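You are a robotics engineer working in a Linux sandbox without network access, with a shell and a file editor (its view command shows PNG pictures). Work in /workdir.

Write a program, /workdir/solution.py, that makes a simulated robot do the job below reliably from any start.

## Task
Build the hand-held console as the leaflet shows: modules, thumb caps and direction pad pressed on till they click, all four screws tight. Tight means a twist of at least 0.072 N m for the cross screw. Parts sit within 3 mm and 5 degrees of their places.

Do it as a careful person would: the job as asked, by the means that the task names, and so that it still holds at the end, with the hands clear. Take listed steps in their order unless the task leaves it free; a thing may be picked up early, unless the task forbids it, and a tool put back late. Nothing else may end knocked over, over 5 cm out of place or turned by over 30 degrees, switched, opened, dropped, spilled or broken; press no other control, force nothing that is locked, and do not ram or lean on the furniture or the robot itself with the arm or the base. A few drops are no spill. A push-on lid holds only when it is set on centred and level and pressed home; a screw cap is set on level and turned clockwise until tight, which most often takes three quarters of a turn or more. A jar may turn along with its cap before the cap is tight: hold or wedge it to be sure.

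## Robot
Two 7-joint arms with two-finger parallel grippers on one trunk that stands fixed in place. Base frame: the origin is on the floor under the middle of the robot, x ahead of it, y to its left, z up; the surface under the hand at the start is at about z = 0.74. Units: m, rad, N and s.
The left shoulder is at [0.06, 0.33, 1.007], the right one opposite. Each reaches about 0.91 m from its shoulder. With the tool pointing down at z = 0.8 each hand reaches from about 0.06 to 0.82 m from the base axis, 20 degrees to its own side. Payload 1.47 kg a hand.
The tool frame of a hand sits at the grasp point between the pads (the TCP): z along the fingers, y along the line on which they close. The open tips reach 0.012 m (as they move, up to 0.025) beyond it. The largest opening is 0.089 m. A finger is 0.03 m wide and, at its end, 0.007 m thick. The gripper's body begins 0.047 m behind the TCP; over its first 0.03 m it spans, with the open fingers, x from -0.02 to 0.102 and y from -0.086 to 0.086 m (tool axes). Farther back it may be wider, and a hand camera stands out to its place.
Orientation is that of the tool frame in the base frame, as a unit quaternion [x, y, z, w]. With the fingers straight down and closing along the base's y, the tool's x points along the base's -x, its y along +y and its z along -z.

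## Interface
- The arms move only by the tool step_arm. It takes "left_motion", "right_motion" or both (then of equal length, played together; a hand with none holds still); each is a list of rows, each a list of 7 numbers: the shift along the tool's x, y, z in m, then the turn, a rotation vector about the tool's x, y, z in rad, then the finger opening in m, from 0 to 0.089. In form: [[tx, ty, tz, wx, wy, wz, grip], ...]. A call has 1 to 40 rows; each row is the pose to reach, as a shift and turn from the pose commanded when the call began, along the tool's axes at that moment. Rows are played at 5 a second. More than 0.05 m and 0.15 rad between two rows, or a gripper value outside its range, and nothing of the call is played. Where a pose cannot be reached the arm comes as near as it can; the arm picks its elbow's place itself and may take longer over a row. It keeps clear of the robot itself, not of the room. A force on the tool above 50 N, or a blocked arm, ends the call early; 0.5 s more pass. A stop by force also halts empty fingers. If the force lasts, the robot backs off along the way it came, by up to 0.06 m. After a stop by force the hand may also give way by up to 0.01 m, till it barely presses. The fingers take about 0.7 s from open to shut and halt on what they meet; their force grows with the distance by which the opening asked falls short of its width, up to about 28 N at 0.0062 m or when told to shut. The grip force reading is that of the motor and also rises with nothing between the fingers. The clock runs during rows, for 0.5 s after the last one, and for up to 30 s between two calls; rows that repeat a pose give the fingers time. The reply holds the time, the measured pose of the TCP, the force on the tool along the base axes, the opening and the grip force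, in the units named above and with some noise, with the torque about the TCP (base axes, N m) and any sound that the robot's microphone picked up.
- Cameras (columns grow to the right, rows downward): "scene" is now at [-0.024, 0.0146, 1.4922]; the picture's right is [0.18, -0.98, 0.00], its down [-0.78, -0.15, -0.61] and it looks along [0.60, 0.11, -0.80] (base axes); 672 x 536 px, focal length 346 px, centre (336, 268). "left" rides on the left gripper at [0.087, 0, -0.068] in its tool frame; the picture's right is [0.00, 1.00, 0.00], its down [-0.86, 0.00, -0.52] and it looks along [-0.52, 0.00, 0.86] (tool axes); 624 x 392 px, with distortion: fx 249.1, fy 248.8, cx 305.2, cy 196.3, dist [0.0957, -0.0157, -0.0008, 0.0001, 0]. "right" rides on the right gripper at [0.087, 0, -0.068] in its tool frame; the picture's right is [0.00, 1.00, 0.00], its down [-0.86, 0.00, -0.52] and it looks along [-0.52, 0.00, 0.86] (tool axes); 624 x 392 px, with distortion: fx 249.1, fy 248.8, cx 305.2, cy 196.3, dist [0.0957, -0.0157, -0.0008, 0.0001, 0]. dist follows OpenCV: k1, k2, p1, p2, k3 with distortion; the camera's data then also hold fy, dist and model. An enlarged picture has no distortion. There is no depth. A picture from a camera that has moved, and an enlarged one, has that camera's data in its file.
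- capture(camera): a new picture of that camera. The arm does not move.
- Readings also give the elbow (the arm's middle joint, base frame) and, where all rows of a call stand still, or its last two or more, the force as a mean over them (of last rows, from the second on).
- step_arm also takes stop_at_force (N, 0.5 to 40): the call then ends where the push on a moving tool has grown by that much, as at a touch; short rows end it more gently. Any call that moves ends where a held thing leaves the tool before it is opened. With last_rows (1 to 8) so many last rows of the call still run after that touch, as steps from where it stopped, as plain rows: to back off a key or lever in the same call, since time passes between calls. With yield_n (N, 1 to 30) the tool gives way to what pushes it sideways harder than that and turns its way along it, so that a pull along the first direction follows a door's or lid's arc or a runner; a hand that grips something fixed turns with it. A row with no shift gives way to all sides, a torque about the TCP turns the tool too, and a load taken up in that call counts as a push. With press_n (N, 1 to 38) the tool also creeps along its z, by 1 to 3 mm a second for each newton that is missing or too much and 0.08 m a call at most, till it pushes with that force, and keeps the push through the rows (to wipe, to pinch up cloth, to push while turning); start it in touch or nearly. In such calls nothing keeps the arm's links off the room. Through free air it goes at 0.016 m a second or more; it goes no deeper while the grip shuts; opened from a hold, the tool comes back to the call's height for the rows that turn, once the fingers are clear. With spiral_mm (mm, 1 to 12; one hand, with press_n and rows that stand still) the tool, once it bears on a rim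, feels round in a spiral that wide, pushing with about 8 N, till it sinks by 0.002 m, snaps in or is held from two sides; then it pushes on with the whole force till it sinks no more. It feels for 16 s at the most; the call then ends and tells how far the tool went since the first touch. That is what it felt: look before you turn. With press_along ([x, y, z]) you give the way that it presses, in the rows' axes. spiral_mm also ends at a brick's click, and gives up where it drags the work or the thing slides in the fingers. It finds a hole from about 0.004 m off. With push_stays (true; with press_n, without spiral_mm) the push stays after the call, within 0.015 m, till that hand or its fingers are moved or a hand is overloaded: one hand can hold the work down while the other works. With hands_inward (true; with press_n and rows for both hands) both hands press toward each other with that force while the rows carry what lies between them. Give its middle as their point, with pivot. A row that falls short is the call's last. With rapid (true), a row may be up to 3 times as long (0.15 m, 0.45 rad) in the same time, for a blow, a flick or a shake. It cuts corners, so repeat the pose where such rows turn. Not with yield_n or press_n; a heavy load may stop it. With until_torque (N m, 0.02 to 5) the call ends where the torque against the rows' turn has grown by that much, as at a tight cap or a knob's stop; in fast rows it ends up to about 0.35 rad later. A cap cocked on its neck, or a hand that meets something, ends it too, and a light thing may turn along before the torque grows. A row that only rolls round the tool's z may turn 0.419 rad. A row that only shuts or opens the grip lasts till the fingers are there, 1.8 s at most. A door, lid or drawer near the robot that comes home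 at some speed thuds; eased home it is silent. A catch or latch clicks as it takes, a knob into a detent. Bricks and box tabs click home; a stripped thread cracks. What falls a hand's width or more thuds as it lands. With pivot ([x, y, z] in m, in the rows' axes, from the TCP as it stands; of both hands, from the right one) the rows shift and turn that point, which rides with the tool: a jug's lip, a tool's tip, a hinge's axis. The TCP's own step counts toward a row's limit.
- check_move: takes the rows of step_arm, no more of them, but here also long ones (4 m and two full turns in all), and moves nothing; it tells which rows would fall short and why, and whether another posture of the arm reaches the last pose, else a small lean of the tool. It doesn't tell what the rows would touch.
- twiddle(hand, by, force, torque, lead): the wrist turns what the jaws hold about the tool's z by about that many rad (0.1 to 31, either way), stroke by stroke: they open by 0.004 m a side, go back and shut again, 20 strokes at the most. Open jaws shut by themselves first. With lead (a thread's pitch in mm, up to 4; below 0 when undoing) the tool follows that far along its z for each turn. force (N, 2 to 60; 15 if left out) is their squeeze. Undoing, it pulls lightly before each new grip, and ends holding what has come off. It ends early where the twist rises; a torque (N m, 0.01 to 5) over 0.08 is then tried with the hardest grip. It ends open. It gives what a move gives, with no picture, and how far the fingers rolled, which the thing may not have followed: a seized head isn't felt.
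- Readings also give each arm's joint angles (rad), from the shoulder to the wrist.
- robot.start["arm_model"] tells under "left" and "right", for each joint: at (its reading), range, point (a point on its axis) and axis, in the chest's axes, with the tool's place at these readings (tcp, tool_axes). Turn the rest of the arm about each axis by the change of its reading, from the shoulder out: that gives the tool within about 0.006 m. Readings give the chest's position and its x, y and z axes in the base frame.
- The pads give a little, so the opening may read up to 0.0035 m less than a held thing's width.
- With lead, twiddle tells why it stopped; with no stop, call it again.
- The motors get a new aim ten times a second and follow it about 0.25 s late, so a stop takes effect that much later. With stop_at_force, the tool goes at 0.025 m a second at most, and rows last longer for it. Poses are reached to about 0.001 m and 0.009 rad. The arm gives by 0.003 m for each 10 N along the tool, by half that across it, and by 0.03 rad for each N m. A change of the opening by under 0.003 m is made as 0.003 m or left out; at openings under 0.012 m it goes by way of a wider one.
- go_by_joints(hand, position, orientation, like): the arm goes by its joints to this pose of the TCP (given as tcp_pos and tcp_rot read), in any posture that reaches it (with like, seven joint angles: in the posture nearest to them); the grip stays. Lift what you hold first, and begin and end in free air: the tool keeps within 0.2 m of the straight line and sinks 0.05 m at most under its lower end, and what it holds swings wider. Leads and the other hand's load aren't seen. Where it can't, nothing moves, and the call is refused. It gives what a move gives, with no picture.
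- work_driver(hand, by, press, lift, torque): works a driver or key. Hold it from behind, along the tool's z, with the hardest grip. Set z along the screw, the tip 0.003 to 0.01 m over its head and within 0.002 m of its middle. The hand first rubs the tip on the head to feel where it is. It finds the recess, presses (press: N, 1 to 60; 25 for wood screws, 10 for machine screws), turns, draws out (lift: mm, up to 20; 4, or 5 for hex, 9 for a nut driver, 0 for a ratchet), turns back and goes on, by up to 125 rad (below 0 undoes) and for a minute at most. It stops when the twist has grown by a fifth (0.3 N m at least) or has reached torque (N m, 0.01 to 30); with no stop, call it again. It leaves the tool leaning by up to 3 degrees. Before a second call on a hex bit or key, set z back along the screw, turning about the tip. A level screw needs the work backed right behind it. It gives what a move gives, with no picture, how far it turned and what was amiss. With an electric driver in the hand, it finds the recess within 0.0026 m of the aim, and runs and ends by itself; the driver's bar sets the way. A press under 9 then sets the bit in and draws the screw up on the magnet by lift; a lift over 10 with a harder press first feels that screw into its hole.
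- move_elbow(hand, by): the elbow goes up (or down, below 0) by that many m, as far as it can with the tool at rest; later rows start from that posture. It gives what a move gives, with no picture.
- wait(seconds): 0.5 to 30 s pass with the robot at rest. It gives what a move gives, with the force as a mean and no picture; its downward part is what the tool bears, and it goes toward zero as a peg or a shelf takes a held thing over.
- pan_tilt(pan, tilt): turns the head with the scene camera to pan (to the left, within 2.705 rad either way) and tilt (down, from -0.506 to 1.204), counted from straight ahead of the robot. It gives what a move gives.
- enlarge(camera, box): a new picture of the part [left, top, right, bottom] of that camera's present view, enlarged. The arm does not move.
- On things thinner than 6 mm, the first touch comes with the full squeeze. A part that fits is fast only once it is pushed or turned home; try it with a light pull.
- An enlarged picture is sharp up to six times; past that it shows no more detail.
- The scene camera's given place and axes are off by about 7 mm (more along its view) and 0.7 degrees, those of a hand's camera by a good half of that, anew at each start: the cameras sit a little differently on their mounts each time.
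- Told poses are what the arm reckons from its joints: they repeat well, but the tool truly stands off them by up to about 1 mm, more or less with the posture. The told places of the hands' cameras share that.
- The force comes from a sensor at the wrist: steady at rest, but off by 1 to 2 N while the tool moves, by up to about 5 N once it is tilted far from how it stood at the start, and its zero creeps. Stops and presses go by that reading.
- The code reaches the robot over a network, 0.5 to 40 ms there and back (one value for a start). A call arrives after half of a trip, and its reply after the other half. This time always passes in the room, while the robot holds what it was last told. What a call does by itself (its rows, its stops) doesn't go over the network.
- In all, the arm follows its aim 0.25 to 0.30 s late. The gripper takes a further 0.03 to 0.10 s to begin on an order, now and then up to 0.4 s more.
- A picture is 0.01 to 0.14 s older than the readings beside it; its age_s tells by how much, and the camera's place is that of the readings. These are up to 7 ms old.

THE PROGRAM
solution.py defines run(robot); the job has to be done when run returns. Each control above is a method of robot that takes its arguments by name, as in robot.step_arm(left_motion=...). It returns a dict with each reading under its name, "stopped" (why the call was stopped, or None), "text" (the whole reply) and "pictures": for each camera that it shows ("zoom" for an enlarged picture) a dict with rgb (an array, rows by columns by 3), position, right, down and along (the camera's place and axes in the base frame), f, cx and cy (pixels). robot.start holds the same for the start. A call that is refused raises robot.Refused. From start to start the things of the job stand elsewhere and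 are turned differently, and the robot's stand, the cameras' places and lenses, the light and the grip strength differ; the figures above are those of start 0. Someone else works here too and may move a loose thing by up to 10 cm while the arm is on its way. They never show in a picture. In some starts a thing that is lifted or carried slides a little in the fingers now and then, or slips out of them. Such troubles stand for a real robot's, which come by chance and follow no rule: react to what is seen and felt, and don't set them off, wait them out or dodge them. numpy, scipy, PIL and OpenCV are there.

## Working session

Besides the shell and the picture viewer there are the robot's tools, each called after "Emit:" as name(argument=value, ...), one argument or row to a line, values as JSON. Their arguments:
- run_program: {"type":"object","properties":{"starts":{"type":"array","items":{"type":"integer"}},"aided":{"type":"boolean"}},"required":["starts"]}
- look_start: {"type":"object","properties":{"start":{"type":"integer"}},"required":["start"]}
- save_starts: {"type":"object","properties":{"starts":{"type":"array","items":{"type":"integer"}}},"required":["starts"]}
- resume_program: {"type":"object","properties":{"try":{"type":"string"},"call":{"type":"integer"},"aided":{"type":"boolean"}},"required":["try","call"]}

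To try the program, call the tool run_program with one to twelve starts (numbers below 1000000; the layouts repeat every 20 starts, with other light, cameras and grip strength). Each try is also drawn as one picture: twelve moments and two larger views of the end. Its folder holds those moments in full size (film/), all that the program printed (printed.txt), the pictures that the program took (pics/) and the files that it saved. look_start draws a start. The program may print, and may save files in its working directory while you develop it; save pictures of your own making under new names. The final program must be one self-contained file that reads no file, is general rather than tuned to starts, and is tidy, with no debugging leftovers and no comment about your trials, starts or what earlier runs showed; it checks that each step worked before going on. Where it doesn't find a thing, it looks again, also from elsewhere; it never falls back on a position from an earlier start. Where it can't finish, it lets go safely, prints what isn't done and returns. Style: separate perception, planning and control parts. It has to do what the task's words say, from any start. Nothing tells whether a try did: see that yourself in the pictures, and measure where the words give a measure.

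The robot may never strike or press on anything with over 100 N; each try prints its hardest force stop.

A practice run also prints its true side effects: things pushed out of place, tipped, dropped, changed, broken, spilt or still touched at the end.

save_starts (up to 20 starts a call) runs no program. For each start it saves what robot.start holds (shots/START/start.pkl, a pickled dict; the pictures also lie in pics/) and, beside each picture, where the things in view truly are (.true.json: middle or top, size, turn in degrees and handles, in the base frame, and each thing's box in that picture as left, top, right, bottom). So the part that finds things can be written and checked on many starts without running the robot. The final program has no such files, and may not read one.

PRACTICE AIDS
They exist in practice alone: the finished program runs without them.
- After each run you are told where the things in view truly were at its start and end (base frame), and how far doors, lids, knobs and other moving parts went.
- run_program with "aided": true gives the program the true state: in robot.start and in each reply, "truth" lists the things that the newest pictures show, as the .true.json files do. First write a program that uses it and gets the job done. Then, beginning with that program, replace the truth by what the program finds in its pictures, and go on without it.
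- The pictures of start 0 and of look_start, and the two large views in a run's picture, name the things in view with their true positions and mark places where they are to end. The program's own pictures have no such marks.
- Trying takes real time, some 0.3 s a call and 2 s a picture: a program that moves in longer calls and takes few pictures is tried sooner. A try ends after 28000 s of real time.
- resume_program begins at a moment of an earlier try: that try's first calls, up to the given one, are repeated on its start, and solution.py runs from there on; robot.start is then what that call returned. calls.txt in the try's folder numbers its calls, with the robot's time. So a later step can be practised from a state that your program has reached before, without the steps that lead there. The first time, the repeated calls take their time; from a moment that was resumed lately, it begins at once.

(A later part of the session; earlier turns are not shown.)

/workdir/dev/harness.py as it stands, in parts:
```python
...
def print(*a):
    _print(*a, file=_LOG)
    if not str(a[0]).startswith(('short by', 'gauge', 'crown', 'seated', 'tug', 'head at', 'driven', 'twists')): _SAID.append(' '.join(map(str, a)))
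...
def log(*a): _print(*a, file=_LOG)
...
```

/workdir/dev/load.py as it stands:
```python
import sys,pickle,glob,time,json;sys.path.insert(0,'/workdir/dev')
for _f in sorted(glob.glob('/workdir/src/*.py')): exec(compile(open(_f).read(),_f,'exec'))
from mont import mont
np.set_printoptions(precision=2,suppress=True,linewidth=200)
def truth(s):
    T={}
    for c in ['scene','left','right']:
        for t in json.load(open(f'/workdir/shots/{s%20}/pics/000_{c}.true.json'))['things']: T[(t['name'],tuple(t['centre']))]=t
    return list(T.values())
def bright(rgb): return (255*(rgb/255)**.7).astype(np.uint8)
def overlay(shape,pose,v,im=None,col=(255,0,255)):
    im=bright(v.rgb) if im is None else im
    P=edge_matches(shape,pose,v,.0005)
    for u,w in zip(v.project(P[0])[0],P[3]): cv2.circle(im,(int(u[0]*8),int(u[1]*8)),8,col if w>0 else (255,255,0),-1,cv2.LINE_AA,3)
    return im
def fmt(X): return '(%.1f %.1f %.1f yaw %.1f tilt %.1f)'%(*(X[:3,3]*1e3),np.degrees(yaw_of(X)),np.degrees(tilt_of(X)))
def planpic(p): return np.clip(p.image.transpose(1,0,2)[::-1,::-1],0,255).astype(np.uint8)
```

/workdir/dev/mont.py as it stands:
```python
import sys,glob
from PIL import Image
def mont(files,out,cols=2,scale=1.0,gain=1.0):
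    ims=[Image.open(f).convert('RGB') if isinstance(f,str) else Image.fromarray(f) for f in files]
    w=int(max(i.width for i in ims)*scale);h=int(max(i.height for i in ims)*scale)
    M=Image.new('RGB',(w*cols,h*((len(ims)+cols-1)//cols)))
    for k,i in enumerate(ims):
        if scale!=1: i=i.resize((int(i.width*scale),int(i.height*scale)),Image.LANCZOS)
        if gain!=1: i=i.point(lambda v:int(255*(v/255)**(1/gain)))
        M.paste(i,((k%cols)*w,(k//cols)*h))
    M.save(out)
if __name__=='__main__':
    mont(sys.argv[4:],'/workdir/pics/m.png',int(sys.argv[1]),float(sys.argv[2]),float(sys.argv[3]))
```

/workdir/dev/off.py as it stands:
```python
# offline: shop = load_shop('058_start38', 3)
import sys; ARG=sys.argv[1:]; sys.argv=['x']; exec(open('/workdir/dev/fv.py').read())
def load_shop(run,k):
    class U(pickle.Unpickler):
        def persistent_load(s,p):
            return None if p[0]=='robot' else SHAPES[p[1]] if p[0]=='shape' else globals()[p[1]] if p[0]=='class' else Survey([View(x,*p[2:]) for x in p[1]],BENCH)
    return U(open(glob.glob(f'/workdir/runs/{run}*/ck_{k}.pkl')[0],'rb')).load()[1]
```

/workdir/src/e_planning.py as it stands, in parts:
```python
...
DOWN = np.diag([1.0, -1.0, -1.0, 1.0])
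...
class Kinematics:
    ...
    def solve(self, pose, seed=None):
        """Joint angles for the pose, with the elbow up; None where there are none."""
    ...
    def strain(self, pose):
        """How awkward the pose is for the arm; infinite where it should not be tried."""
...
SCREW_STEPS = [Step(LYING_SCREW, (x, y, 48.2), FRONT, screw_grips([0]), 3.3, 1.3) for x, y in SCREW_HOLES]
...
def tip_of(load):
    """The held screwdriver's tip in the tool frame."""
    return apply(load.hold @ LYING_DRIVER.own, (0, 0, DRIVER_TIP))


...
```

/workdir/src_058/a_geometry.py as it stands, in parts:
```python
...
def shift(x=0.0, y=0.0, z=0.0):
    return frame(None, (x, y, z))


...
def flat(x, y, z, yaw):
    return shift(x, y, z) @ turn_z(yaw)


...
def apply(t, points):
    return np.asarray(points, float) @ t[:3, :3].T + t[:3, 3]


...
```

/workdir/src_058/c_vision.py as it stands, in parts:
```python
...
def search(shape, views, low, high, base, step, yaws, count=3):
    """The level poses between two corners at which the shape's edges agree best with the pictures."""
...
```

View /workdir/pics/m.png

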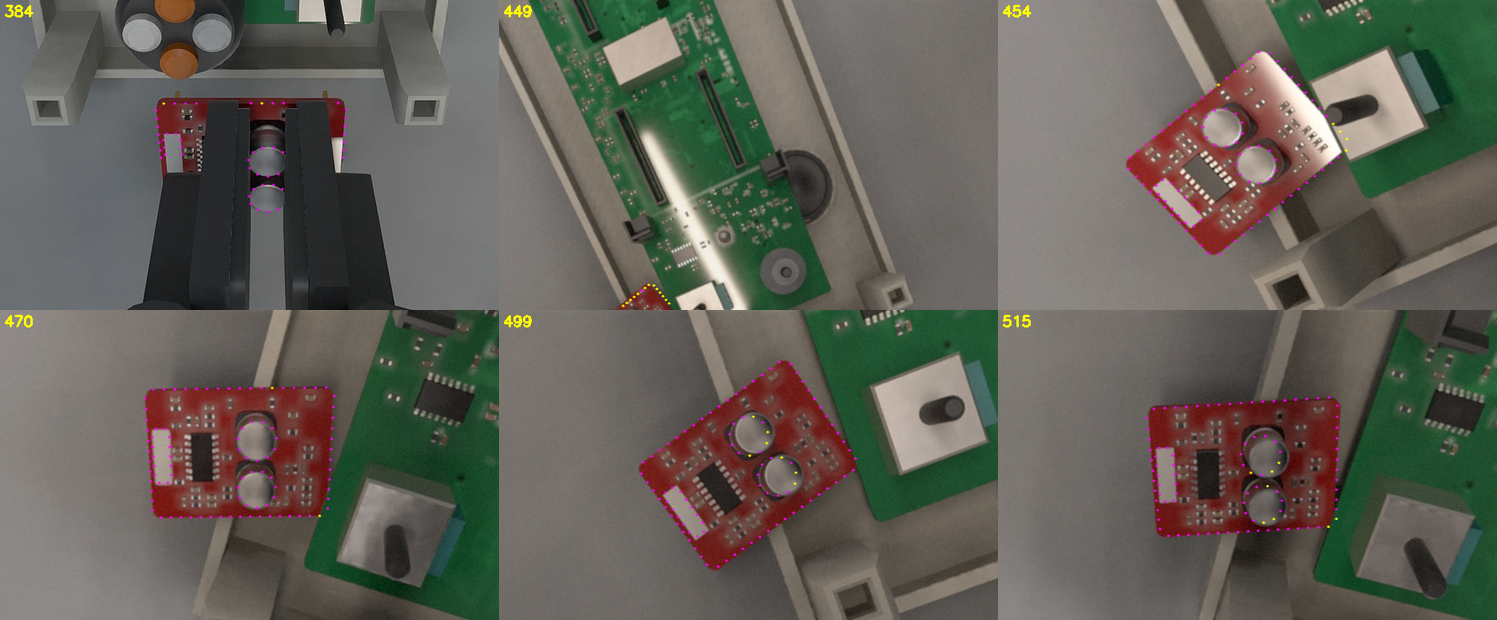

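```bash
cd /workdir && cat > dev/slips.py <<'E'
import glob,re,sys
for f in sorted(glob.glob('runs/0[45]*/log.txt')):
    L=open(f).read().split('\n')
    for i,l in enumerate(L):
        if 'slipped out' in l:
            call=next(x for x in L[:i][::-1] if x.startswith('  #'))
            ph=next(x for x in L[:i][::-1] if x.startswith('> ') and 'way' not in x[:14])
            p=re.search(r' p \[([^]]*)\]',call).group(1).split()
            nxt=[x[9:50] for x in L[i+1:] if x.startswith(('setback','CHECKPOINT'))][:1]
            print(f[5:16],l[13:28].ljust(16),ph[2:14].ljust(13),call.split()[3],p,'thud' if 'thud' in call else '',nxt)
E
python3 dev/slips.py; ls runs | grep -c "^05[5-9]"
```

```text
049_start2/ screw slipped o  lower right   step ['513.8', '-13.1', '810.2']  ['the hand met something on its way down']
049_start4/ speaker slipped  offer left s  step ['330.4', '-110.1', '812.4']  ['T 2 call 282']
049_start4/ battery slipped  pick battery  step ['361.6', '-260.6', '828.1']  ['the battery is no longer where it was']
052_start26 battery slipped  offer left b  go_b ['424.4', '12.9', '841.8']  ['T 3 call 346']
057_start23 screwdriver sli  pick screwdr  step ['736.1', '-60.6', '838.9']  ['the screwdriver slipped out of the finger']
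057_start23 screwdriver sli  pick screwdr  go_b ['578.4', '52.1', '911.9']  ['T 13 call 1008']
058_start20 speaker slipped  offer right   go_b ['510.4', '26.5', '835.6']  ['no speaker is to be seen']
058_start36 battery slipped  pick battery  step ['432.3', '-37.9', '831.2']  ['T 3 call 284']
058_start47 direction pad s  offer left d  go_b ['528.4', '251.9', '845.3']  ['T 18 call 1359']
059_start25 processor modul  offer right   go_b ['504.5', '63.1', '843.5']  ['no processor module is to be seen']
059_start40 screw slipped o  put_down rig  go_b ['440.8', '-30.2', '835.6']  ['T 9 call 642']
059_start43 screw slipped o  offer right   go_b ['484.4', '-32.9', '840.7']  ['T 9 call 596']
059_start43 screw slipped o  put_down lef  go_b ['550.3', '45.3', '834.4']  ['T 12 call 884']
059_start43 screwdriver sli  look_over_be  go_b ['461.7', '553.', '987.1']  ['no hand reaches the screwdriver']
059_start46 amplifier modul  find_console  go_b ['335.', '-1.8', '906.8'] thud ['the fingers met something beside the ampl']
27
```

```bash
cd /workdir && ./ln 059_start25 386 540 200 | grep -v "^ #" | cut -c1-190 | head -70; ./ln 059_start25 410 417 220
```

```text
TASK 6 fit the processor module
> install processor module [509s]
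> bring processor module [509s]
> fetch processor module [509s]
> find processor module [509s]
> find_on_bench processor module [509s]
> candidates processor module [509s]
> inspect processor module (443.3 -424.4 739.8 yaw -34.2 tilt 0.3) [512s]
 recognise processor module [340, 341] (444.0 -424.4 739.1 yaw -34.4) q0.99 s277 rating 0.99 moved 
 best_turn processor module [342, 343] (444.0 -424.3 738.9 yaw -34.4 tilt 0.1) q1.00 s280 rating 0.97 moved [-0.02 0.12 -0.13 -0.4 -0.32 -0.01]
> to_seat way 0.20 right w20 slant 0.00 to (532.3 52.0 754.5 yaw -54.8 tilt 0.4)
> pick processor module way 0.20 right w20 slant 0.00 to (532.3 52.0 754.5 yaw -54.8 tilt 0.4) [521s]
 track processor module [346, 347] (444.0 -424.6 739.0 yaw -34.4 tilt 0.1) q0.99 s285 moved [0.08 -0.27 0.08 -0.08 1.19 0.05]
 settle_fit processor module [346, 347, 351] (443.9 -424.6 738.7 yaw -34.4 tilt 0.2) q0.99 s405 moved [-0.09 -0.03 -0.32 2.63 0.54 -1.17]
 settle_fit processor module [351] (443.8 -424.6 738.7 yaw -34.5 tilt 0.2) q1.00 s123 moved [0.01 -0.07 -0.05 0.67 -2.08 -0.76]
> offer right processor module (-23.8 4.0 15.8 yaw -0.0) [533s]
setback: the processor module slipped out of the fingers
> take_stock [536s]
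> clear_hands [536s]
> look_over_bench [537s]
 head [0.14 0.62 1.4 -2.7 4.58 0.84] 7
> find_console [549s]
 track back shell [379, 380] (545.2 30.1 739.7 yaw -54.8 tilt 0.1) q0.84 s253 moved [1.61 1.93 1.16 -1.02 -2.02 -1.05]
> install processor module [554s]
> recheck_seat processor module [554s]
 track main board [383, 384, 386] (548.2 32.3 752.4 yaw -54.8 tilt 0.4) q0.81 s188 moved [-0.01 -0.22 -0.31 -2.77 5.7 0.62]
 seated_fit processor module [383, 384, 386] (536.1 52.6 754.9 yaw -56.2 tilt 0.7) q0.34 s125 moved [0.21 1.75 -0.44 13.19 -0.73 -25.33]
seated processor module [0.21 1.75 -0.44 13.19 -0.73 -25.33] 0.34
> bring processor module [559s]
> fetch processor module [559s]
> find processor module [559s]
> find_again processor module (502.8 62.7 809.5 yaw -52.7 tilt 0.9) [559s]
> inspect processor module (502.8 62.7 740.0 yaw -52.7) [559s]
 recognise processor module [388, 389, 391, 392] (509.2 69.6 774.0 yaw -33.8 tilt 4.1) q0.36 s184 rating 0.35 moved 
 best_turn processor module [393, 394, 388, 389, 391, 392] (509.3 69.5 774.1 yaw -34.2 tilt 4.6) q0.36 s280 rating 0.34 moved [0.13 0.03 0.05 2.89 9.58 -7.32]
> search_console processor module [582s]
> inspect processor module (544.9 30.1 739.4 yaw -54.8 tilt 0.4) [582s]
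 recognise processor module [396, 397, 399, 400] (534.2 52.8 741.7 yaw 125.8 tilt 10.7) q0.39 s190 rating 0.17 moved 
> inspect processor module (499.9 93.8 739.9 yaw -54.8 tilt 0.4) [626s]
 recognise processor module [402, 403, 405, 406] (507.8 66.1 763.3 yaw -34.3 tilt 10.9) q0.39 s161 rating 0.39 moved 
 best_turn processor module [407, 408, 402, 403, 405, 406] (507.7 66.2 763.6 yaw -33.9 tilt 11.2) q0.30 s205 rating 0.30 moved [-0.06 -0.06 0.3 -5. 2.17 7.72]
> inspect processor module (589.9 -33.7 739.0 yaw -54.8 tilt 0.4) [689s]
 recognise processor module [410, 411, 413, 414] (604.9 -27.9 747.5 yaw 124.7 tilt 9.0) q0.38 s220 rating 0.11 moved 
> look_over_bench [733s]
 head [0.14 0.62 1.4 -2.7 4.58 0.84] 7
> find_on_bench processor module [748s]
> candidates processor module [748s]
> inspect processor module (662.3 571.6 739.9 yaw 85.6 tilt 0.4) [749s]
 recognise processor module [431, 432] (654.1 573.7 739.4 yaw 0.2) q0.19 s42 rating 0.18 moved 
> look_over_bench [753s]
 head [0.14 0.62 1.4 -2.7 4.58 0.84] 7
> candidates processor module [763s]
> inspect processor module (661.7 571.7 740.0 yaw 85.8 tilt 0.4) [764s]
 recognise processor module [447, 448] (655.0 574.6 739.6 yaw -90.1 tilt 0.2) q0.25 s56 rating 0.25 moved 
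> look_over_bench [769s]
 head [0.14 0.62 1.4 -2.7 4.58 0.84] 7
> candidates processor module [777s]
> inspect processor module (659.8 564.3 740.0 yaw 76.7 tilt 0.1) [778s]
 recognise processor module [461, 462] (666.7 574.9 739.8 yaw -0.2) q0.20 s49 rating 0.19 moved 
> look_over_bench [782s]
 head [0.14 0.62 1.4 -2.7 4.58 0.84] 7
> search_behind_console processor module [793s]
> inspect processor module (572.8 129.3 740.0 yaw 0.0) [793s]
 recognise processor module [477, 478] (543.0 155.5 739.7 yaw -51.9 tilt 0.1) q0.24 s36 rating 0.07 moved 
> inspect processor module (610.3 76.2 740.0 yaw 0.0) [798s]
 recognise processor module [480, 481] (570.1 54.4 740.1 yaw -144.6 tilt 0.1) q0.36 s63 rating 0.11 moved 
> inspect processor module (647.7 23.1 740.0 yaw 0.0) [802s]
 recognise processor module [483, 484] (661.7 -13.2 739.7 yaw -57.2) q0.28 s62 rating 0.08 moved 
> inspect processor module (685.2 -30.0 740.0 yaw 0.0) [805s]
 recognise processor module [486, 487] (646.3 -22.1 740.0 yaw 29.6) q0.24 s36 rating 0.07 moved 
 #355 t423 step r 2x[0 32.] p [445.5 -424. 772.1] F [0.1 -0.4 0.5] M [40. -30. 10.] w31.6 g0 
 #356 t425 step r 5x[0 12.] p [445.2 -424.2 772.7] F [-1.2 0. 2.4] M [30. -30. 10.] w19.9 g28 
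 #357 t426 step r 3x[-0.01 -0. -6. 0. 0. 0. 12.] sf8 p [444.8 -424.4 778.1] F [-0.3 -0.1 -0.7] M [10. -50. 0.] w19.9 g28 
 #358 t428 step r 5x[-0.06 -0.01 -62.02 0. 0. 0. 12.] p [444.3 -423.8 840.5] F [-0.2 -0.3 -0.7] M [20. -30. 0.] w19.9 g28 
> offer right processor module (-23.8 4.0 15.8 yaw -0.0) [533s]
 #359 t430 go_b r [0.37 0.11 0.02 2.3 -0.03 0.74 1.2] p [471.3 -160. 840.6] F [-0.6 0.2 -0.5] M [-10. -70. 20.] w19.9 g28 
 #360 t431 go_b r [0.72 0.55 0. 1.64 0.01 0.96 1.64] p [504.5 63.1 843.5] F [-1.5 1.8 0.2] M [-180. -170. 30.] w12.4 g0 stopped (right hand): the held thing left the tool; the commanded pose is now the measured one STOP:
setback: the processor module slipped out of the fingers
```

```bash
cd /workdir && python3 dev/fv.py 059_start25 379 388 391 393 402 407; cp pics/m.png pics/m1.png; ./ln 059_start40 903 1000 200 | cut -c1-170 | grep -v "^ #" | head -60
```

```text
TASK 12 fit the screw
> install screw [979s]
> bring screw [979s]
> fetch screw [979s]
> find screw [979s]
> find_on_bench screw [979s]
> candidates screw [979s]
> inspect screw (457.2 -72.8 740.0 yaw 0.0) [979s]
 recognise screw [802, 803] (457.4 -72.3 739.1 yaw 96.8) q0.35 s31 rating 0.35 moved 
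 best_turn screw [804] (457.5 -72.2 739.1 yaw 97.2) q0.36 s16 rating 0.36 moved [0.06 -0.03 0. 0. 0. 6.91]
> inspect screw (652.8 -6.8 740.0 yaw 0.0) [984s]
 recognise screw [806, 807] (647.8 -31.3 739.1 yaw -83.0) q0.37 s17 rating 0.13 moved 
> inspect screw (566.4 234.4 740.0 yaw 0.0) [987s]
 recognise screw [812, 813] (562.6 201.5 740.2 yaw -97.2) q0.55 s27 rating 0.10 moved 
> look_over_bench [993s]
 head [2.26 -0.69 -1.47 -1.77 7.21 -2.95] 9
> candidates screw [1001s]
> inspect screw (661.2 317.2 740.0 yaw 0.0) [1001s]
 recognise screw [828, 829] (663.9 321.0 740.2 yaw -63.7) q0.37 s33 rating 0.11 moved 
> inspect screw (553.2 -34.4 740.0 yaw 0.0) [1006s]
> inspect screw (456.0 -71.6 740.0 yaw 0.0) [1007s]
 recognise screw [838, 839] (455.9 -73.6 738.9 yaw 9.3) q0.39 s35 rating 0.39 moved 
 best_turn screw [840] (456.0 -73.6 738.9 yaw 8.7) q0.38 s17 rating 0.38 moved [0.11 -0.02 -0.08 0. 0. -11.35]
> look_over_bench [1013s]
 head [2.26 -0.69 -1.47 -1.77 7.21 -2.95] 9
> candidates screw [1024s]
> inspect screw (720.0 -260.0 740.0 yaw 0.0) [1025s]
 recognise screw [854, 855] (717.8 -256.3 739.0 yaw -6.0) q0.47 s42 rating 0.28 moved 
> inspect screw (698.4 55.6 740.0 yaw 0.0) [1028s]
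 recognise screw [857, 858] (669.0 62.5 739.1 yaw -179.7) q0.45 s20 rating 0.20 moved 
> inspect screw (652.8 -8.0 740.0 yaw 0.0) [1031s]
 recognise screw [860, 861] (647.2 -30.6 739.2 yaw -87.4) q0.35 s16 rating 0.12 moved 
> look_over_bench [1032s]
 head [2.26 -0.69 -1.47 -1.77 7.21 -2.95] 9
> search_behind_console screw [1041s]
> inspect screw (656.9 232.9 740.0 yaw 0.0) [1041s]
> inspect screw (654.1 168.0 740.0 yaw 0.0) [1044s]
 recognise screw [879, 880] (666.0 178.8 740.2 yaw -1.8) q0.31 s27 rating 0.10 moved 
> inspect screw (651.3 103.0 740.0 yaw 0.0) [1046s]
 recognise screw [882, 883] (666.5 70.0 740.3 yaw -0.7) q0.33 s15 rating 0.11 moved 
> inspect screw (648.5 38.1 740.0 yaw 0.0) [1048s]
 recognise screw [885, 886] (666.3 65.0 740.3 yaw 0.8) q0.34 s29 rating 0.17 moved 
> search_console screw [1051s]
> inspect screw (571.4 106.5 739.5 yaw -92.5 tilt 0.9) [1051s]
 recognise screw [888, 889, 891, 892] (550.6 65.2 781.7 yaw -89.7) q0.47 s82 rating 0.24 moved 
> inspect screw (574.7 184.4 740.4 yaw -92.5 tilt 0.9) [1056s]
 recognise screw [894, 895, 897, 898] (530.8 225.8 782.6 yaw 84.6) q0.45 s38 rating 0.45 moved 
> inspect screw (568.0 28.6 738.7 yaw -92.5 tilt 0.9) [1063s]
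 recognise screw [900, 901, 903, 904] (515.9 -2.8 780.9 yaw 178.2) q0.60 s52 rating 0.60 moved 
setback: no screw is to be seen
> take_stock [1068s]
> clear_hands [1068s]
> look_over_bench [1070s]
```

View /workdir/pics/m1.png

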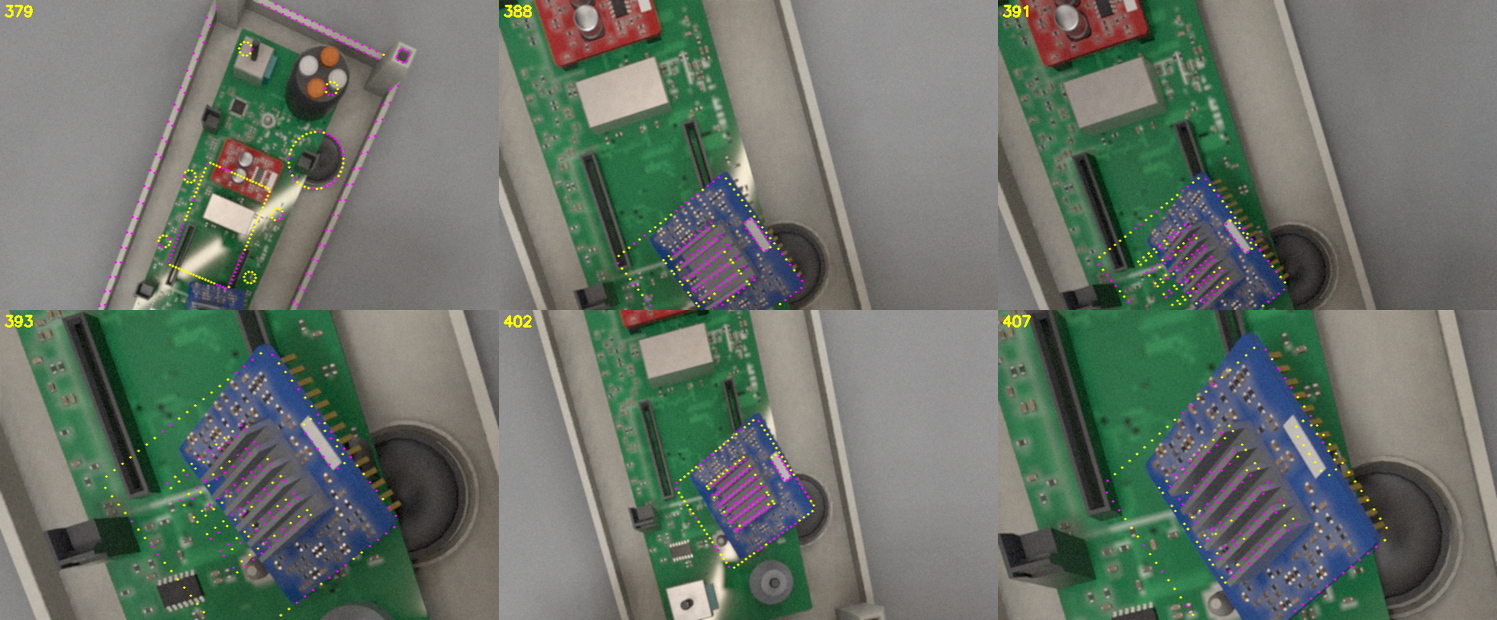

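```bash
cd /workdir && python3 dev/fv.py 059_start40 802 804 838 840; ./ln 059_start40 578 660 200 | cut -c1-190 | head -80
```

```text
TASK 9 fit the screw
> install screw [695s]
> bring screw [695s]
> fetch screw [695s]
> find screw [695s]
> look_over_bench [695s]
 #495 t583 go_b l [-0.33 -0.46 0.01 2.62 0.02 0.98 -0.53] p [364.6 428.8 921.5] F [1.1 -0.5 -0.2] M [70. 180. 0.] w88.8 g0 
 #496 t586 go_b l [-1.19 -0.33 0. 2.28 -0. 1.2 0.01] p [199.4 678.7 999.9] F [1.2 -0.4 0.] M [60. 190. 0.] w88.8 g0 
 #497 t587 pan_ r [-1.19 -0.34 -0.01 2.28 -0. 1.2 0.01] {'pan': 0.1, 'tilt': 0.88} p [199.2 -678.6 1000.6] F [0.2 -0.8 0.2] M [120. 10. -10.] w88.8 g0 
 head [2.26 -0.69 -1.47 -1.77 7.21 -2.95] 9
> find_on_bench screw [707s]
> candidates screw [707s]
> inspect screw (765.6 -35.6 740.0 yaw 0.0) [708s]
 #507 t591 go_b r [-0.6 -0.55 -0. 2.59 -0.05 1.02 0.23] p [325.5 -523.4 960.3] F [0.2 -0.1 -0.3] M [10. 10. -10.] w88.8 g0 
 #508 t592 go_b r [-0.07 -0.29 0.01 2.54 -0.1 0.73 0.4] p [455.6 -367.6 918.3] F [0.4 -0.2 -0.1] M [40. 30. 0.] w88.8 g0 
 #509 t594 go_b r [0.39 0.72 0.01 1.52 -0.01 0.53 0.01] p [712.8 -56.6 835.6] F [1.2 -0.8 0.5] M [120. 190. 60.] w88.8 g0 
 recognise screw [510, 511] (764.6 -34.3 739.4 yaw 106.7) q0.93 s83 rating 0.93 moved 
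 best_turn screw [512] (764.8 -34.6 739.7 yaw 106.7) q1.00 s44 rating 1.00 moved [-0.39 -0.11 0.24 0. 0. 0.97]
> to_seat way inf 
> look_over_bench [714s]
 #513 t598 go_b r [-0.07 -0.29 0. 2.53 -0.09 0.74 0.4] p [456.7 -366.1 918.7] F [0.4 -0.2 -0.4] M [30. 30. -10.] w88.8 g0 
 #514 t600 go_b r [-0.59 -0.54 -0.01 2.58 -0.06 1.03 0.24] p [328.3 -522.6 960.4] F [0.7 -0.7 0.] M [90. 90. -20.] w88.8 g0 
 #515 t601 go_b r [-1.19 -0.34 0. 2.28 -0. 1.2 0.02] p [199.8 -678.2 1000.8] F [-0.3 -0.7 -0.5] M [110. -50. 0.] w88.8 g0 
 #516 t602 pan_ r [-1.19 -0.34 0.01 2.28 -0.01 1.2 0.02] {'pan': 0.1, 'tilt': 0.88} p [200.6 -677.7 1001.1] F [0. -0.6 -0.3] M [90. -20. 0.] w88.8 g0 
 head [2.26 -0.69 -1.47 -1.77 7.21 -2.95] 9
> to_relay way 16.95 right w9 slant 0.80 to (448.0 -36.0 740.0 yaw 90.0)
> pick screw way 16.95 right w9 slant 0.80 to (448.0 -36.0 740.0 yaw 90.0) [737s]
 #526 t613 go_b r [-0.43 -0.43 0.01 2.48 -0.26 1.19 0.76] p [329. -508.9 958.2] F [-0.1 -0.6 -0.3] M [90. -30. -20.] w88.8 g0 
 #527 t616 go_b r [0.16 -0.1 0.04 2.35 -0.53 1.06 1.4] p [456.3 -343.2 913.1] F [0. -0.1 -0.4] M [-10. -10. 0.] w88.8 g0 
 #528 t618 go_b r [0.48 0.34 0. 1.99 -0.83 0.91 1.74] p [584.3 -177.3 869.1] F [0. 0. -0.2] M [-10. -20. 0.] w88.8 g0 
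 #529 t619 go_b r [0.61 0.85 -0.02 1.38 -1.04 0.76 1.77] p [712.9 -10.7 824.2] F [0.7 0.1 -0.5] M [-30. 0. -40.] w88.8 g0 
 #530 t621 step r 2x[0 22.4] p [712.8 -9.6 824.7] F [0.3 -0.1 -0.1] M [10. 10. -20.] w22.9 g0 
 track screw [531] (764.7 -34.2 739.8 yaw 107.4) q0.90 s38 moved [0.43 0.01 0.13 0. 0. 12.86]
 #532 t622 step r 1x[7.17 0.06 -7.13 0. 0. 0. 22.4] p [713.1 -9.6 834.] F [0.6 -0.7 -0.5] M [50. 0. 50.] w22.9 g0 
 #533 t623 step r 2x[34.02 -0.05 34.38 15.47 10.01 -6.18 22.4] p [756.7 -28.8 834.5] F [0.7 1. 0.2] M [-70. 70. -120.] w22.9 g0 
 #534 t626 step r 5x[-32.23 1.33 32.2 -1.66 -4.79 0.77 22.4] sf5 p [757.4 -30.9 789.] F [0.9 0. 0.4] M [20. 100. -50.] w22.9 g0 
 settle_fit screw [531, 535] (764.7 -34.2 740.1 yaw 107.0) q0.91 s80 moved [0.06 0.05 0.3 0. 0. -8.3]
 settle_fit screw [535] (764.7 -34.1 740.2 yaw 106.6) q0.99 s44 moved [0.03 -0.01 0.05 0. 0. -6.01]
 #536 t628 step r 2x[-15.2 -0.24 -15.91 -7.36 2.3 7.31 22.4] sf6 p [737.7 -21.5 789.9] F [0.9 0. -0.3] M [-20. 40. -40.] w22.9 g0 
 #537 t632 step r 21x[-0.26 0.15 30.47 -1.4 1.69 0.3 22.4] sf3.5 p [757.2 -30.4 768.2] F [0.5 0.2 0.9] M [-10. 40. -40.] w22.9 g0 
 #538 t634 step r 7x[-2.87 0. 2.79 0. 0. 0. 22.4] sf3.0 p [757.1 -30.4 768.2] F [0.9 -0.3 0.9] M [10. 70. -30.] w22.9 g0 STOP6
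 #539 t635 step r 2x[0 22.4] p [757.1 -30.4 768.2] F [0.7 -0.5 0.4] M [10. 70. -30.] w22.9 g1 
 #540 t636 step r 1x[0.72 -0. -0.7 0. 0. 0. 22.4] p [756.9 -30.1 769.3] F [0.8 0.1 -0.1] M [-10. 60. -50.] w22.9 g0 
 #541 t638 step r 5x[0 1.] p [757. -30.1 769.7] F [0.7 0. 0.8] M [0. 50. -30.] w4.0 g26 
 #542 t639 step r 4x[4.31 -0.02 -4.18 0. 0. 0. 1.] sf8 p [756.7 -30.6 775.2] F [0.9 -0.4 -0.2] M [40. 50. -10.] w4.0 g25 
 #543 t641 step r 5x[43.39 -0.24 -42.04 0. 0. 0. 1.] p [756.5 -30.6 835.] F [0.6 -0.3 -0.4] M [10. 0. -10.] w4.0 g26 
> put_down right (448.0 -36.0 740.0 yaw 90.0) [754s]
 #544 t643 go_b r [0.95 0.36 0.03 2.11 -0.96 1.07 2.35] p [440.8 -30.2 835.6] F [1. 0. -0.3] M [-20. 60. -70.] w0.0 g22 stopped (right hand): the held thing left the tool; the commanded pose
setback: the screw slipped out of the fingers
> take_stock [755s]
> clear_hands [755s]
 #545 t644 step r 2x[0 8.] p [440.8 -30.1 835.6] F [1. 0. -0.4] M [-30. 50. -80.] w8.0 g0 
 #546 t646 step r 5x[0. 0. -12. 0. 0. 0. 8.] p [434.6 -24.3 843.9] F [0.7 -0.5 -0.7] M [0. -10. -20.] w8.0 g0 
> look_over_bench [756s]
 #547 t647 go_b r [0.79 -0.06 -0.02 2.41 -0.6 1.21 2.02] p [375.1 -188.2 884.2] F [0.1 -0.1 -0.6] M [-40. -10. -10.] w8.0 g0 
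 #548 t649 go_b r [0.2 -0.48 0.02 2.63 -0.36 1.29 1.41] p [317.1 -350.9 923.1] F [-0.2 -0.4 -0.6] M [20. -30. -10.] w8.0 g0 
 #549 t651 go_b r [-1.19 -0.33 0. 2.28 0. 1.2 0.01] p [199.9 -679.6 1001.1] F [-0.1 -0.4 -0.1] M [70. -20. -10.] w8.0 g0 
 #550 t652 pan_ r [-1.19 -0.34 0. 2.28 -0. 1.2 0.01] {'pan': 0.1, 'tilt': 0.88} p [200.1 -679.5 1001.4] F [0. -0.3 -0.1] M [50. -10. -10.] w8.0 g0 
 head [2.26 -0.69 -1.47 -1.77 7.21 -2.95] 9
> find_console [766s]
 #560 t658 go_b l [-0.23 -0.73 0. 2.73 -0.04 0.96 0.19] p [358.7 403.7 960.3] F [1.7 -1.1 -0.3] M [170. 270. 60.] w88.8 g0 
 #561 t659 go_b l [0.38 -0.04 0.04 2.38 0. 0.44 0.] p [518.9 128.9 919.1] F [0.7 -1.8 -0.8] M [210. 70. 60.] w88.8 g0 
 track front shell [562, 563] (571.3 107.9 755.0 yaw -92.7 tilt 0.2) q0.87 s604 moved [-0.1 -0.29 0.54 3.2 -0.59 -1.4]
> install screw [772s]
> bring screw [772s]
> fetch screw [772s]
> find screw [772s]
> find_again screw (447.3 -35.8 805.9 yaw 89.9 tilt 0.2) [772s]
> inspect screw (447.3 -35.8 740.0 yaw 89.9) [772s]
 #564 t662 go_b l [0.57 0.16 0.06 2.34 0.63 0.46 -1.36] p [440. 19.1 835.] F [-1.2 -1.1 -0.8] M [120. -160. 90.] w88.8 g0 
> inspect screw (447.3 -35.8 740.0 yaw 89.9) [774s]
 #567 t664 go_b l [0.79 0.01 -0.03 2.52 -0.02 0.24 0.02] p [405.3 1.8 860.4] F [-0.1 -1.8 -1.] M [220. -50. 90.] w88.8 g0 
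 #570 t665 step l 2x[-0.09 44.91 -0.06 2.01 -0.87 1.59 89.] p [374.5 -30.2 860.4] F [0.2 -1.4 -1.1] M [160. -20. 60.] w88.8 g0 
 recognise screw [568, 569, 571, 572] (458.0 -70.6 739.9 yaw 94.7) q0.40 s34 rating 0.40 moved 
 best_turn screw [573, 568, 569, 571, 572] (458.0 -71.1 740.0 yaw 95.7) q0.37 s48 rating 0.37 moved [-0.49 -0.04 0.1 0. 0. 17.67]
> look_over_bench [781s]
 #574 t669 go_b l [0.64 -0.58 0.02 2.86 -0.22 0.63 0.56] p [330. 146.2 896.2] F [1.3 -1.5 -0.4] M [210. 170. 60.] w88.8 g0 
 #575 t670 go_b l [0.11 -1.11 0.01 2.97 -0.1 1.12 0.39] p [286.5 323.7 930.3] F [1.6 -1.2 0.1] M [180. 260. 60.] w88.8 g0 
 #576 t672 go_b l [-0.72 -0.9 0. 2.77 -0.04 1.19 0.01] p [242.9 501.2 965.1] F [1.6 -0.8 0.2] M [120. 250. 30.] w88.8 g0 
 #577 t674 go_b l [-1.19 -0.34 -0. 2.29 -0. 1.19 0.01] p [199.3 679.1 999.5] F [1.1 -0.4 0.3] M [70. 160. 10.] w88.8 g0 
```

View /workdir/pics/m.png

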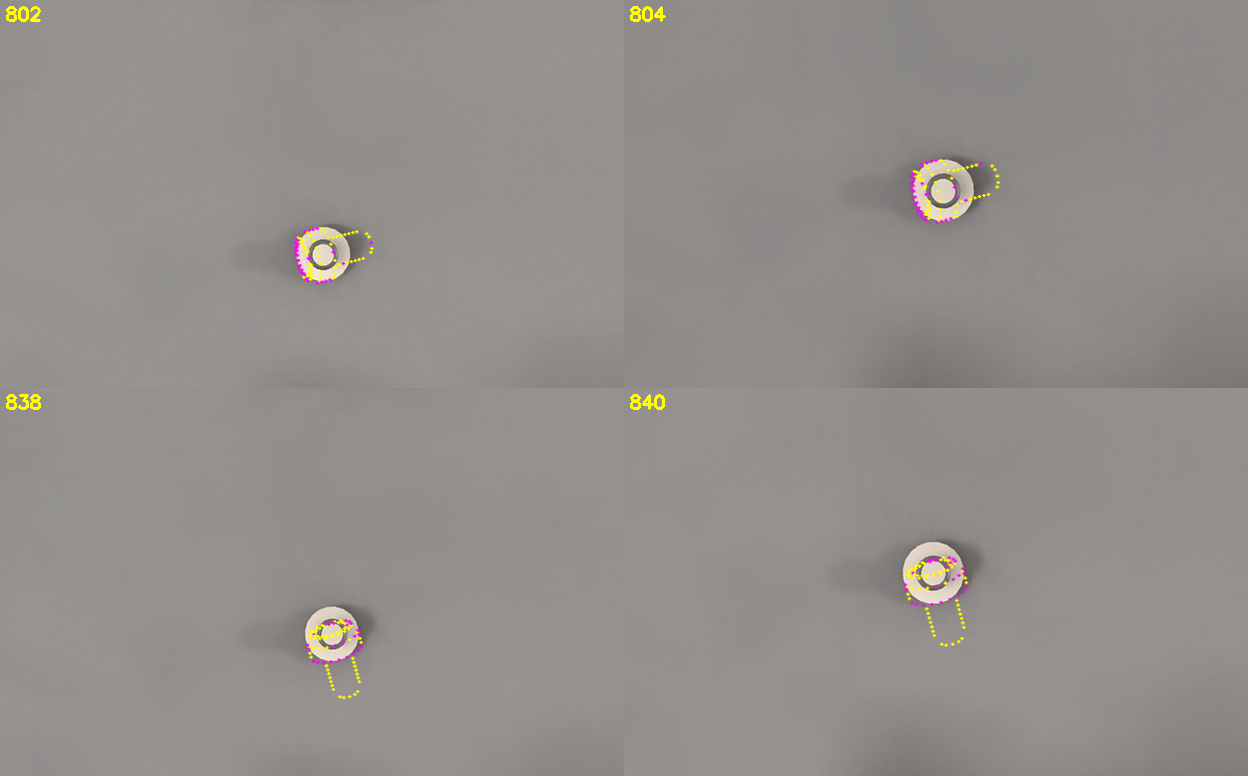

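```bash
cd /workdir && ./ln 059_start43 1 123 200 | grep -v "^ #" | grep "^>" | cut -c1-150 | head -24; ./ln 059_start43 993 1135 200 | grep "^>\|setback\|go_b" | cut -c1-150; cat dev/m1.py dev/m2.py dev/load.py; ls runs/059_start43*
```

```text
> set_up [0s]
> look_over_bench [0s]
> find back shell [16s]
> find_on_bench back shell [16s]
> candidates back shell [16s]
> inspect back shell (387.2 180.7 740.7 yaw 84.4 tilt 0.3) [18s]
> calibrate left (387.7 190.9 740.9 yaw 84.0 tilt 0.2) [46s]
> as_surveyed back shell (390.8 193.7 740.0 yaw 83.6 tilt 0.1) [116s]
> calibrate right (390.8 193.7 740.0 yaw 83.6 tilt 0.1) [120s]
> look_over_bench [198s]
> install speaker [215s]
> bring speaker [215s]
> fetch speaker [215s]
> find speaker [215s]
> find_on_bench speaker [215s]
> candidates speaker [215s]
> inspect speaker (575.3 -252.8 739.8 yaw 0.0 tilt 0.3) [217s]
> to_seat way 0.12 right w28 slant 0.00 to (417.2 131.4 743.2 yaw -6.5)
> pick speaker way 0.12 right w28 slant 0.00 to (417.2 131.4 743.2 yaw -6.5) [223s]
> offer right speaker (-57.5 -31.0 3.0 yaw -90.0) [232s]
> tighten screw [1120s]
> take_from_behind [1120s]
> pick_up [1120s]
> find screwdriver [1120s]
> find_on_bench screwdriver [1120s]
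> candidates screwdriver [1120s]
> inspect screwdriver (739.7 -76.0 740.1 yaw 92.5) [1122s]
 #885 t1024 go_b r [0.46 0.79 -0.01 1.34 0.64 1.65 -1.84] p [460.7 28.8 855.3] F [0.2 -0.1 1.5] M [-80. -120. -20.] w88.7 g0 
 #886 t1026 go_b r [0.42 0.64 0.01 1.45 0.41 1.35 -1.19] p [536.1 -12.9 869.5] F [0.3 -0.3 0.7] M [-20. 0. -30.] w88.7 g0 
 #887 t1027 go_b r [0.39 0.53 0.02 1.58 0.19 0.99 -0.56] p [610.9 -54.1 883.] F [0.4 0.3 -0.6] M [-50. 60. 0.] w88.7 g0 
 #888 t1029 go_b r [0.35 0.5 0.01 1.71 -0.01 0.56 0.01] p [686.1 -95.2 896.3] F [1.2 -0.7 -1.3] M [100. 110. 40.] w88.7 g0 
> pick screwdriver way 0.63 right w27 slant 0.15 to (739.7 -77.1 739.9 yaw 92.0) [1128s]
 #893 t1032 go_b r [0.3 0.87 0.03 1.18 -0.07 0.94 -1.25] p [734. -112.5 831.9] F [0.8 -0.5 -0.4] M [40. 110. 0.] w88.7 g0 
 #910 t1054 go_b r [0.59 0.17 0.04 2.02 0.81 0.71 -1.52] p [478.6 71.7 955.9] F [0.8 -0.6 -1.7] M [130. 140. 70.] w29.3 g25 
> pass_over right left (479.1 70.1 929.7 yaw 89.9 tilt 50.0) (0.0 0.0 74.5 yaw 0.0 tilt 180.0) [1146s]
 #914 t1057 go_b l [-0.68 -0.56 -0.01 2.43 0.41 1.4 0.61] p [342.2 440. 1020.7] F [-0.7 0.4 -0.1] M [-70. -110. 30.] w88.5 g0 
 #915 t1059 go_b l [-0.12 -0.13 0. 2.15 0.88 1.38 1.15] p [480.7 204.4 1041.8] F [-1.6 -0.2 -1.6] M [-190. -150. 160.] w88.5 g0 
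 #928 t1073 go_b r [-0.2 -0.89 -0.02 2.68 0.31 1.2 -0.54] p [338.5 -328.4 1011.4] F [1.2 -0.6 -0.7] M [90. 170. 50.] w54.0 g0 
 #929 t1075 go_b r [-1.2 -0.33 0. 2.28 0.01 1.2 0.] p [199.4 -680.5 1001.6] F [0.8 -0.3 0.] M [20. 130. -10.] w54.0 g0 
> feel_plate left screw [1157s]
> hover left screw [1157s]
 #930 t1077 go_b l [0.08 -0.04 0.21 2.09 0.5 1.19 0.54] p [455.5 109.8 979.1] F [-0.6 -0.5 -1.] M [60. -90. 10.] w34.0 g28 
 #931 t1078 go_b l [0.55 -0.1 0.01 2.11 0. 1.14 0.] p [431.6 92.3 982.8] F [-0.4 -0.2 -0.6] M [30. -60. -20.] w34.0 g28 
> hover left screw [1168s]
> tighten screw [1313s]
> take_from_behind [1313s]
> feel_plate left screw [1313s]
> hover left screw [1313s]
setback: the screwdriver does not reach the screw
> take_stock [1313s]
> clear_hands [1313s]
> look_over_bench [1313s]
 #985 t1222 go_b l [-0.06 -0.31 0.02 2.31 0.02 1.15 -0.14] p [440.1 338.4 983.9] F [-0.3 -0.1 -0.4] M [30. -60. -10.] w32.5 g28 
 #986 t1223 go_b l [-0.34 -0.04 -0.17 2.03 -0.01 1.16 0.48] p [461.7 553. 987.1] F [0.1 1.9 0.2] M [-160. 30. 0.] w0.0 g23 stopped (left hand): the he
setback: the screwdriver slipped out of the fingers
> take_stock [1314s]
> clear_hands [1314s]
> look_over_bench [1315s]
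 #989 t1228 go_b l [-1.19 -0.34 0. 2.29 -0. 1.19 0.01] p [200.6 678.5 1000.1] F [-0.1 -0.4 0.5] M [60. -20. 0.] w8.0 g0 
> find_console [1322s]
 #1000 t1234 go_b l [-0.63 -0.61 -0. 2.6 0.18 1.23 -1.06] p [306.3 462. 959.8] F [-0.6 0. 0.5] M [-10. -90. 10.] w8.0 g0 
 #1001 t1236 go_b l [0.03 -0.22 0. 2.44 0.41 1.08 -2.07] p [412. 246.9 918.4] F [-0.6 -0.5 0.] M [50. -90. 10.] w8.0 g0 
> tighten screw [1326s]
> take_from_behind [1326s]
> pick_up [1326s]
> find screwdriver [1326s]
> find_again screwdriver (471.0 569.1 910.9 yaw 60.7 tilt 82.3) [1326s]
> inspect screwdriver (471.0 569.1 740.0 yaw 60.7) [1326s]
 #1006 t1240 go_b l [-0.66 -0.16 -0.04 2.51 0.5 0.61 -1.26] p [416. 577.7 899.9] F [-0.7 0.3 0.1] M [-40. -100. -10.] w88.7 g0 
setback: no hand reaches the screwdriver
> take_stock [1329s]
> clear_hands [1329s]
> look_over_bench [1330s]
def main(robot):
    go(Workshop(Spy(robot)))
def main(robot):
    # resumes at the checkpoint named in dev/ck.txt: "RUN K LAST"
    name, k, last = open('/workdir/dev/ck.txt').read().split()
    Workshop.TRIES = 3
    go(resume(robot, '%s*/ck_%s.pkl' % (name, k)), int(k) + 1, int(last))
import sys,pickle,glob,time,json;sys.path.insert(0,'/workdir/dev')
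for _f in sorted(glob.glob('/workdir/src/*.py')): exec(compile(open(_f).read(),_f,'exec'))
from mont import mont
np.set_printoptions(precision=2,suppress=True,linewidth=200)
def truth(s):
    T={}
    for c in ['scene','left','right']:
        for t in json.load(open(f'/workdir/shots/{s%20}/pics/000_{c}.true.json'))['things']: T[(t['name'],tuple(t['centre']))]=t
    return list(T.values())
def bright(rgb): return (255*(rgb/255)**.7).astype(np.uint8)
def overlay(shape,pose,v,im=None,col=(255,0,255)):
    im=bright(v.rgb) if im is None else im
    P=edge_matches(shape,pose,v,.0005)
    for u,w in zip(v.project(P[0])[0],P[3]): cv2.circle(im,(int(u[0]*8),int(u[1]*8)),8,col if w>0 else (255,255,0),-1,cv2.LINE_AA,3)
    return im
def fmt(X): return '(%.1f %.1f %.1f yaw %.1f tilt %.1f)'%(*(X[:3,3]*1e3),np.degrees(yaw_of(X)),np.degrees(tilt_of(X)))
def planpic(p): return np.clip(p.image.transpose(1,0,2)[::-1,::-1],0,255).astype(np.uint8)
calls.txt
ck_0.pkl
ck_1.pkl
ck_10.pkl
ck_11.pkl
ck_12.pkl
ck_13.pkl
ck_2.pkl
ck_3.pkl
ck_4.pkl
ck_5.pkl
ck_6.pkl
ck_7.pkl
ck_8.pkl
ck_9.pkl
film
film.png
fits.pkl
log.txt
pics
printed.txt
solution.py
```

```bash
cd /workdir && cat > /tmp/a.py <<'E'
exec(open('/workdir/dev/off.py').read())
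shop=load_shop('059_start43',13)
P=shop.planner; L,R=shop.hands
tip=tip_of(L.load); print(tip)
print(np.c_[L.arm.low,L.arm.high])
for st in SCREW_STEPS:
    pt=apply(shop.console.pose@st.seat,(0,0,0.02))
    for h in (L,R):
        out=np.arctan2(*(pt-h.arm.shoulder)[1::-1])
        pose=flat(*pt,out)@DOWN@shift(*-tip)
        print(h.side,pt,h.arm.solve(pose),h.arm.strain(pose))
for r in np.arange(0.26,0.42,0.02):
    pose=flat(0.06+r,0.33,0.81,0)@DOWN@shift(*-tip); print(round(r,2),L.arm.solve(pose),L.arm.strain(pose))
E
python3 /tmp/a.py
```

```text
[-0.    0.    0.18]
[[-3.05  3.05]
 [-2.02  2.06]
 [-3.05  3.05]
 [-0.05  3.16]
 [-3.05  3.05]
 [-1.66  3.11]
 [-3.05  3.05]]
left [0.43 0.08 0.81] [ 0.59 -0.09  0.    2.09  0.    1.14 -0.  ] 9.280254938976996e-05
right [0.43 0.08 0.81] [ 0.84  0.27  0.    1.65 -0.    1.22  0.  ] 0.00011091776733911374
left [0.36 0.31 0.81] [ 0.07 -0.61  0.    2.53  0.    1.22 -0.  ] inf
right [0.36 0.31 0.81] None inf
left [0.45 0.3  0.81] [ 0.07 -0.27  0.    2.27  0.    1.15 -0.  ] 0.0001043705419934593
right [0.45 0.3  0.81] None inf
left [0.34 0.09 0.81] [ 0.71 -0.36  0.    2.34  0.    1.15 -0.  ] 0.00011063524484526966
right [0.34 0.09 0.81] [ 0.99  0.1   0.    1.87 -0.    1.17  0.  ] 0.00011943097713236207
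0.26 [-0.   -0.77  0.    2.62  0.    1.29 -0.  ] inf
0.28 [-0.   -0.69  0.    2.57  0.    1.26 -0.  ] inf
0.3 [-0.   -0.61  0.    2.52  0.    1.23 -0.  ] inf
0.32 [-0.   -0.53  0.    2.47  0.    1.2  -0.  ] 0.9271784398769501
0.34 [-0.   -0.46  0.    2.42  0.    1.18 -0.  ] 0.327173385432296
0.36 [-0.   -0.38  0.    2.36  0.    1.17 -0.  ] 6.083771562503948e-05
0.38 [-0.   -0.31  0.    2.3   0.    1.15 -0.  ] 5.763139136991669e-05
0.4 [-0.   -0.24  0.    2.24  0.    1.15 -0.  ] 5.524876433997683e-05
```

```bash
cd /workdir; grep -h -A0 "REFUSED" runs/05[5-9]*/log.txt | cut -c1-260 | sort | uniq -c | sort -rn | head -12; grep -B6 "REFUSED" runs/059_start41*/log.txt | cut -c1-220 | head -30
```

```text
      1   REFUSED go_by_joints it found no way there; nothing moved
  #655 t755 r0.3 step l 1x[ 0. -0. -1.  0.  0.  0. 19.]  p [ 482.8 -211.8  766.1] F [-0.1 -0.1  0.4] M [ 30. -10.   0.] w19.2 g0  
  #656 t757 r0.7 step l 4x[0. 0. 0. 0. 0. 0. 1.]  p [ 482.7 -211.7  766. ] F [0.  0.1 0.5] M [  0. -10.   0.] w9.2 g24  
  #657 t758 r0.6 step l 3x[ 0.01 -0.01 -6.    0.    0.    0.    1.  ] {'stop_at_force': 8} p [ 482.6 -211.5  772.3] F [0.  0.1 0.2] M [  0. -20.  20.] w9.2 g23  
  #658 t759 r0.8 step l 4x[  0.07  -0.1  -59.61   0.     0.     0.     1.  ]  p [ 482.6 -211.3  831.9] F [-0.3  0.4  0.4] M [-50. -50.  10.] w9.2 g24  
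> offer left screw (111.8 41.3 46.7 yaw -75.0 tilt 71.3) [820s]
  #659 t760 r0.7 go_b l [ 0.9   0.89  0.02  0.92 -0.01  1.34  2.26]  p [ 482.4 -212.1  901.9] F [ 0.2 -0.1  0.8] M [30. 10. 10.] w9.2 g24  
  REFUSED go_by_joints it found no way there; nothing moved
```

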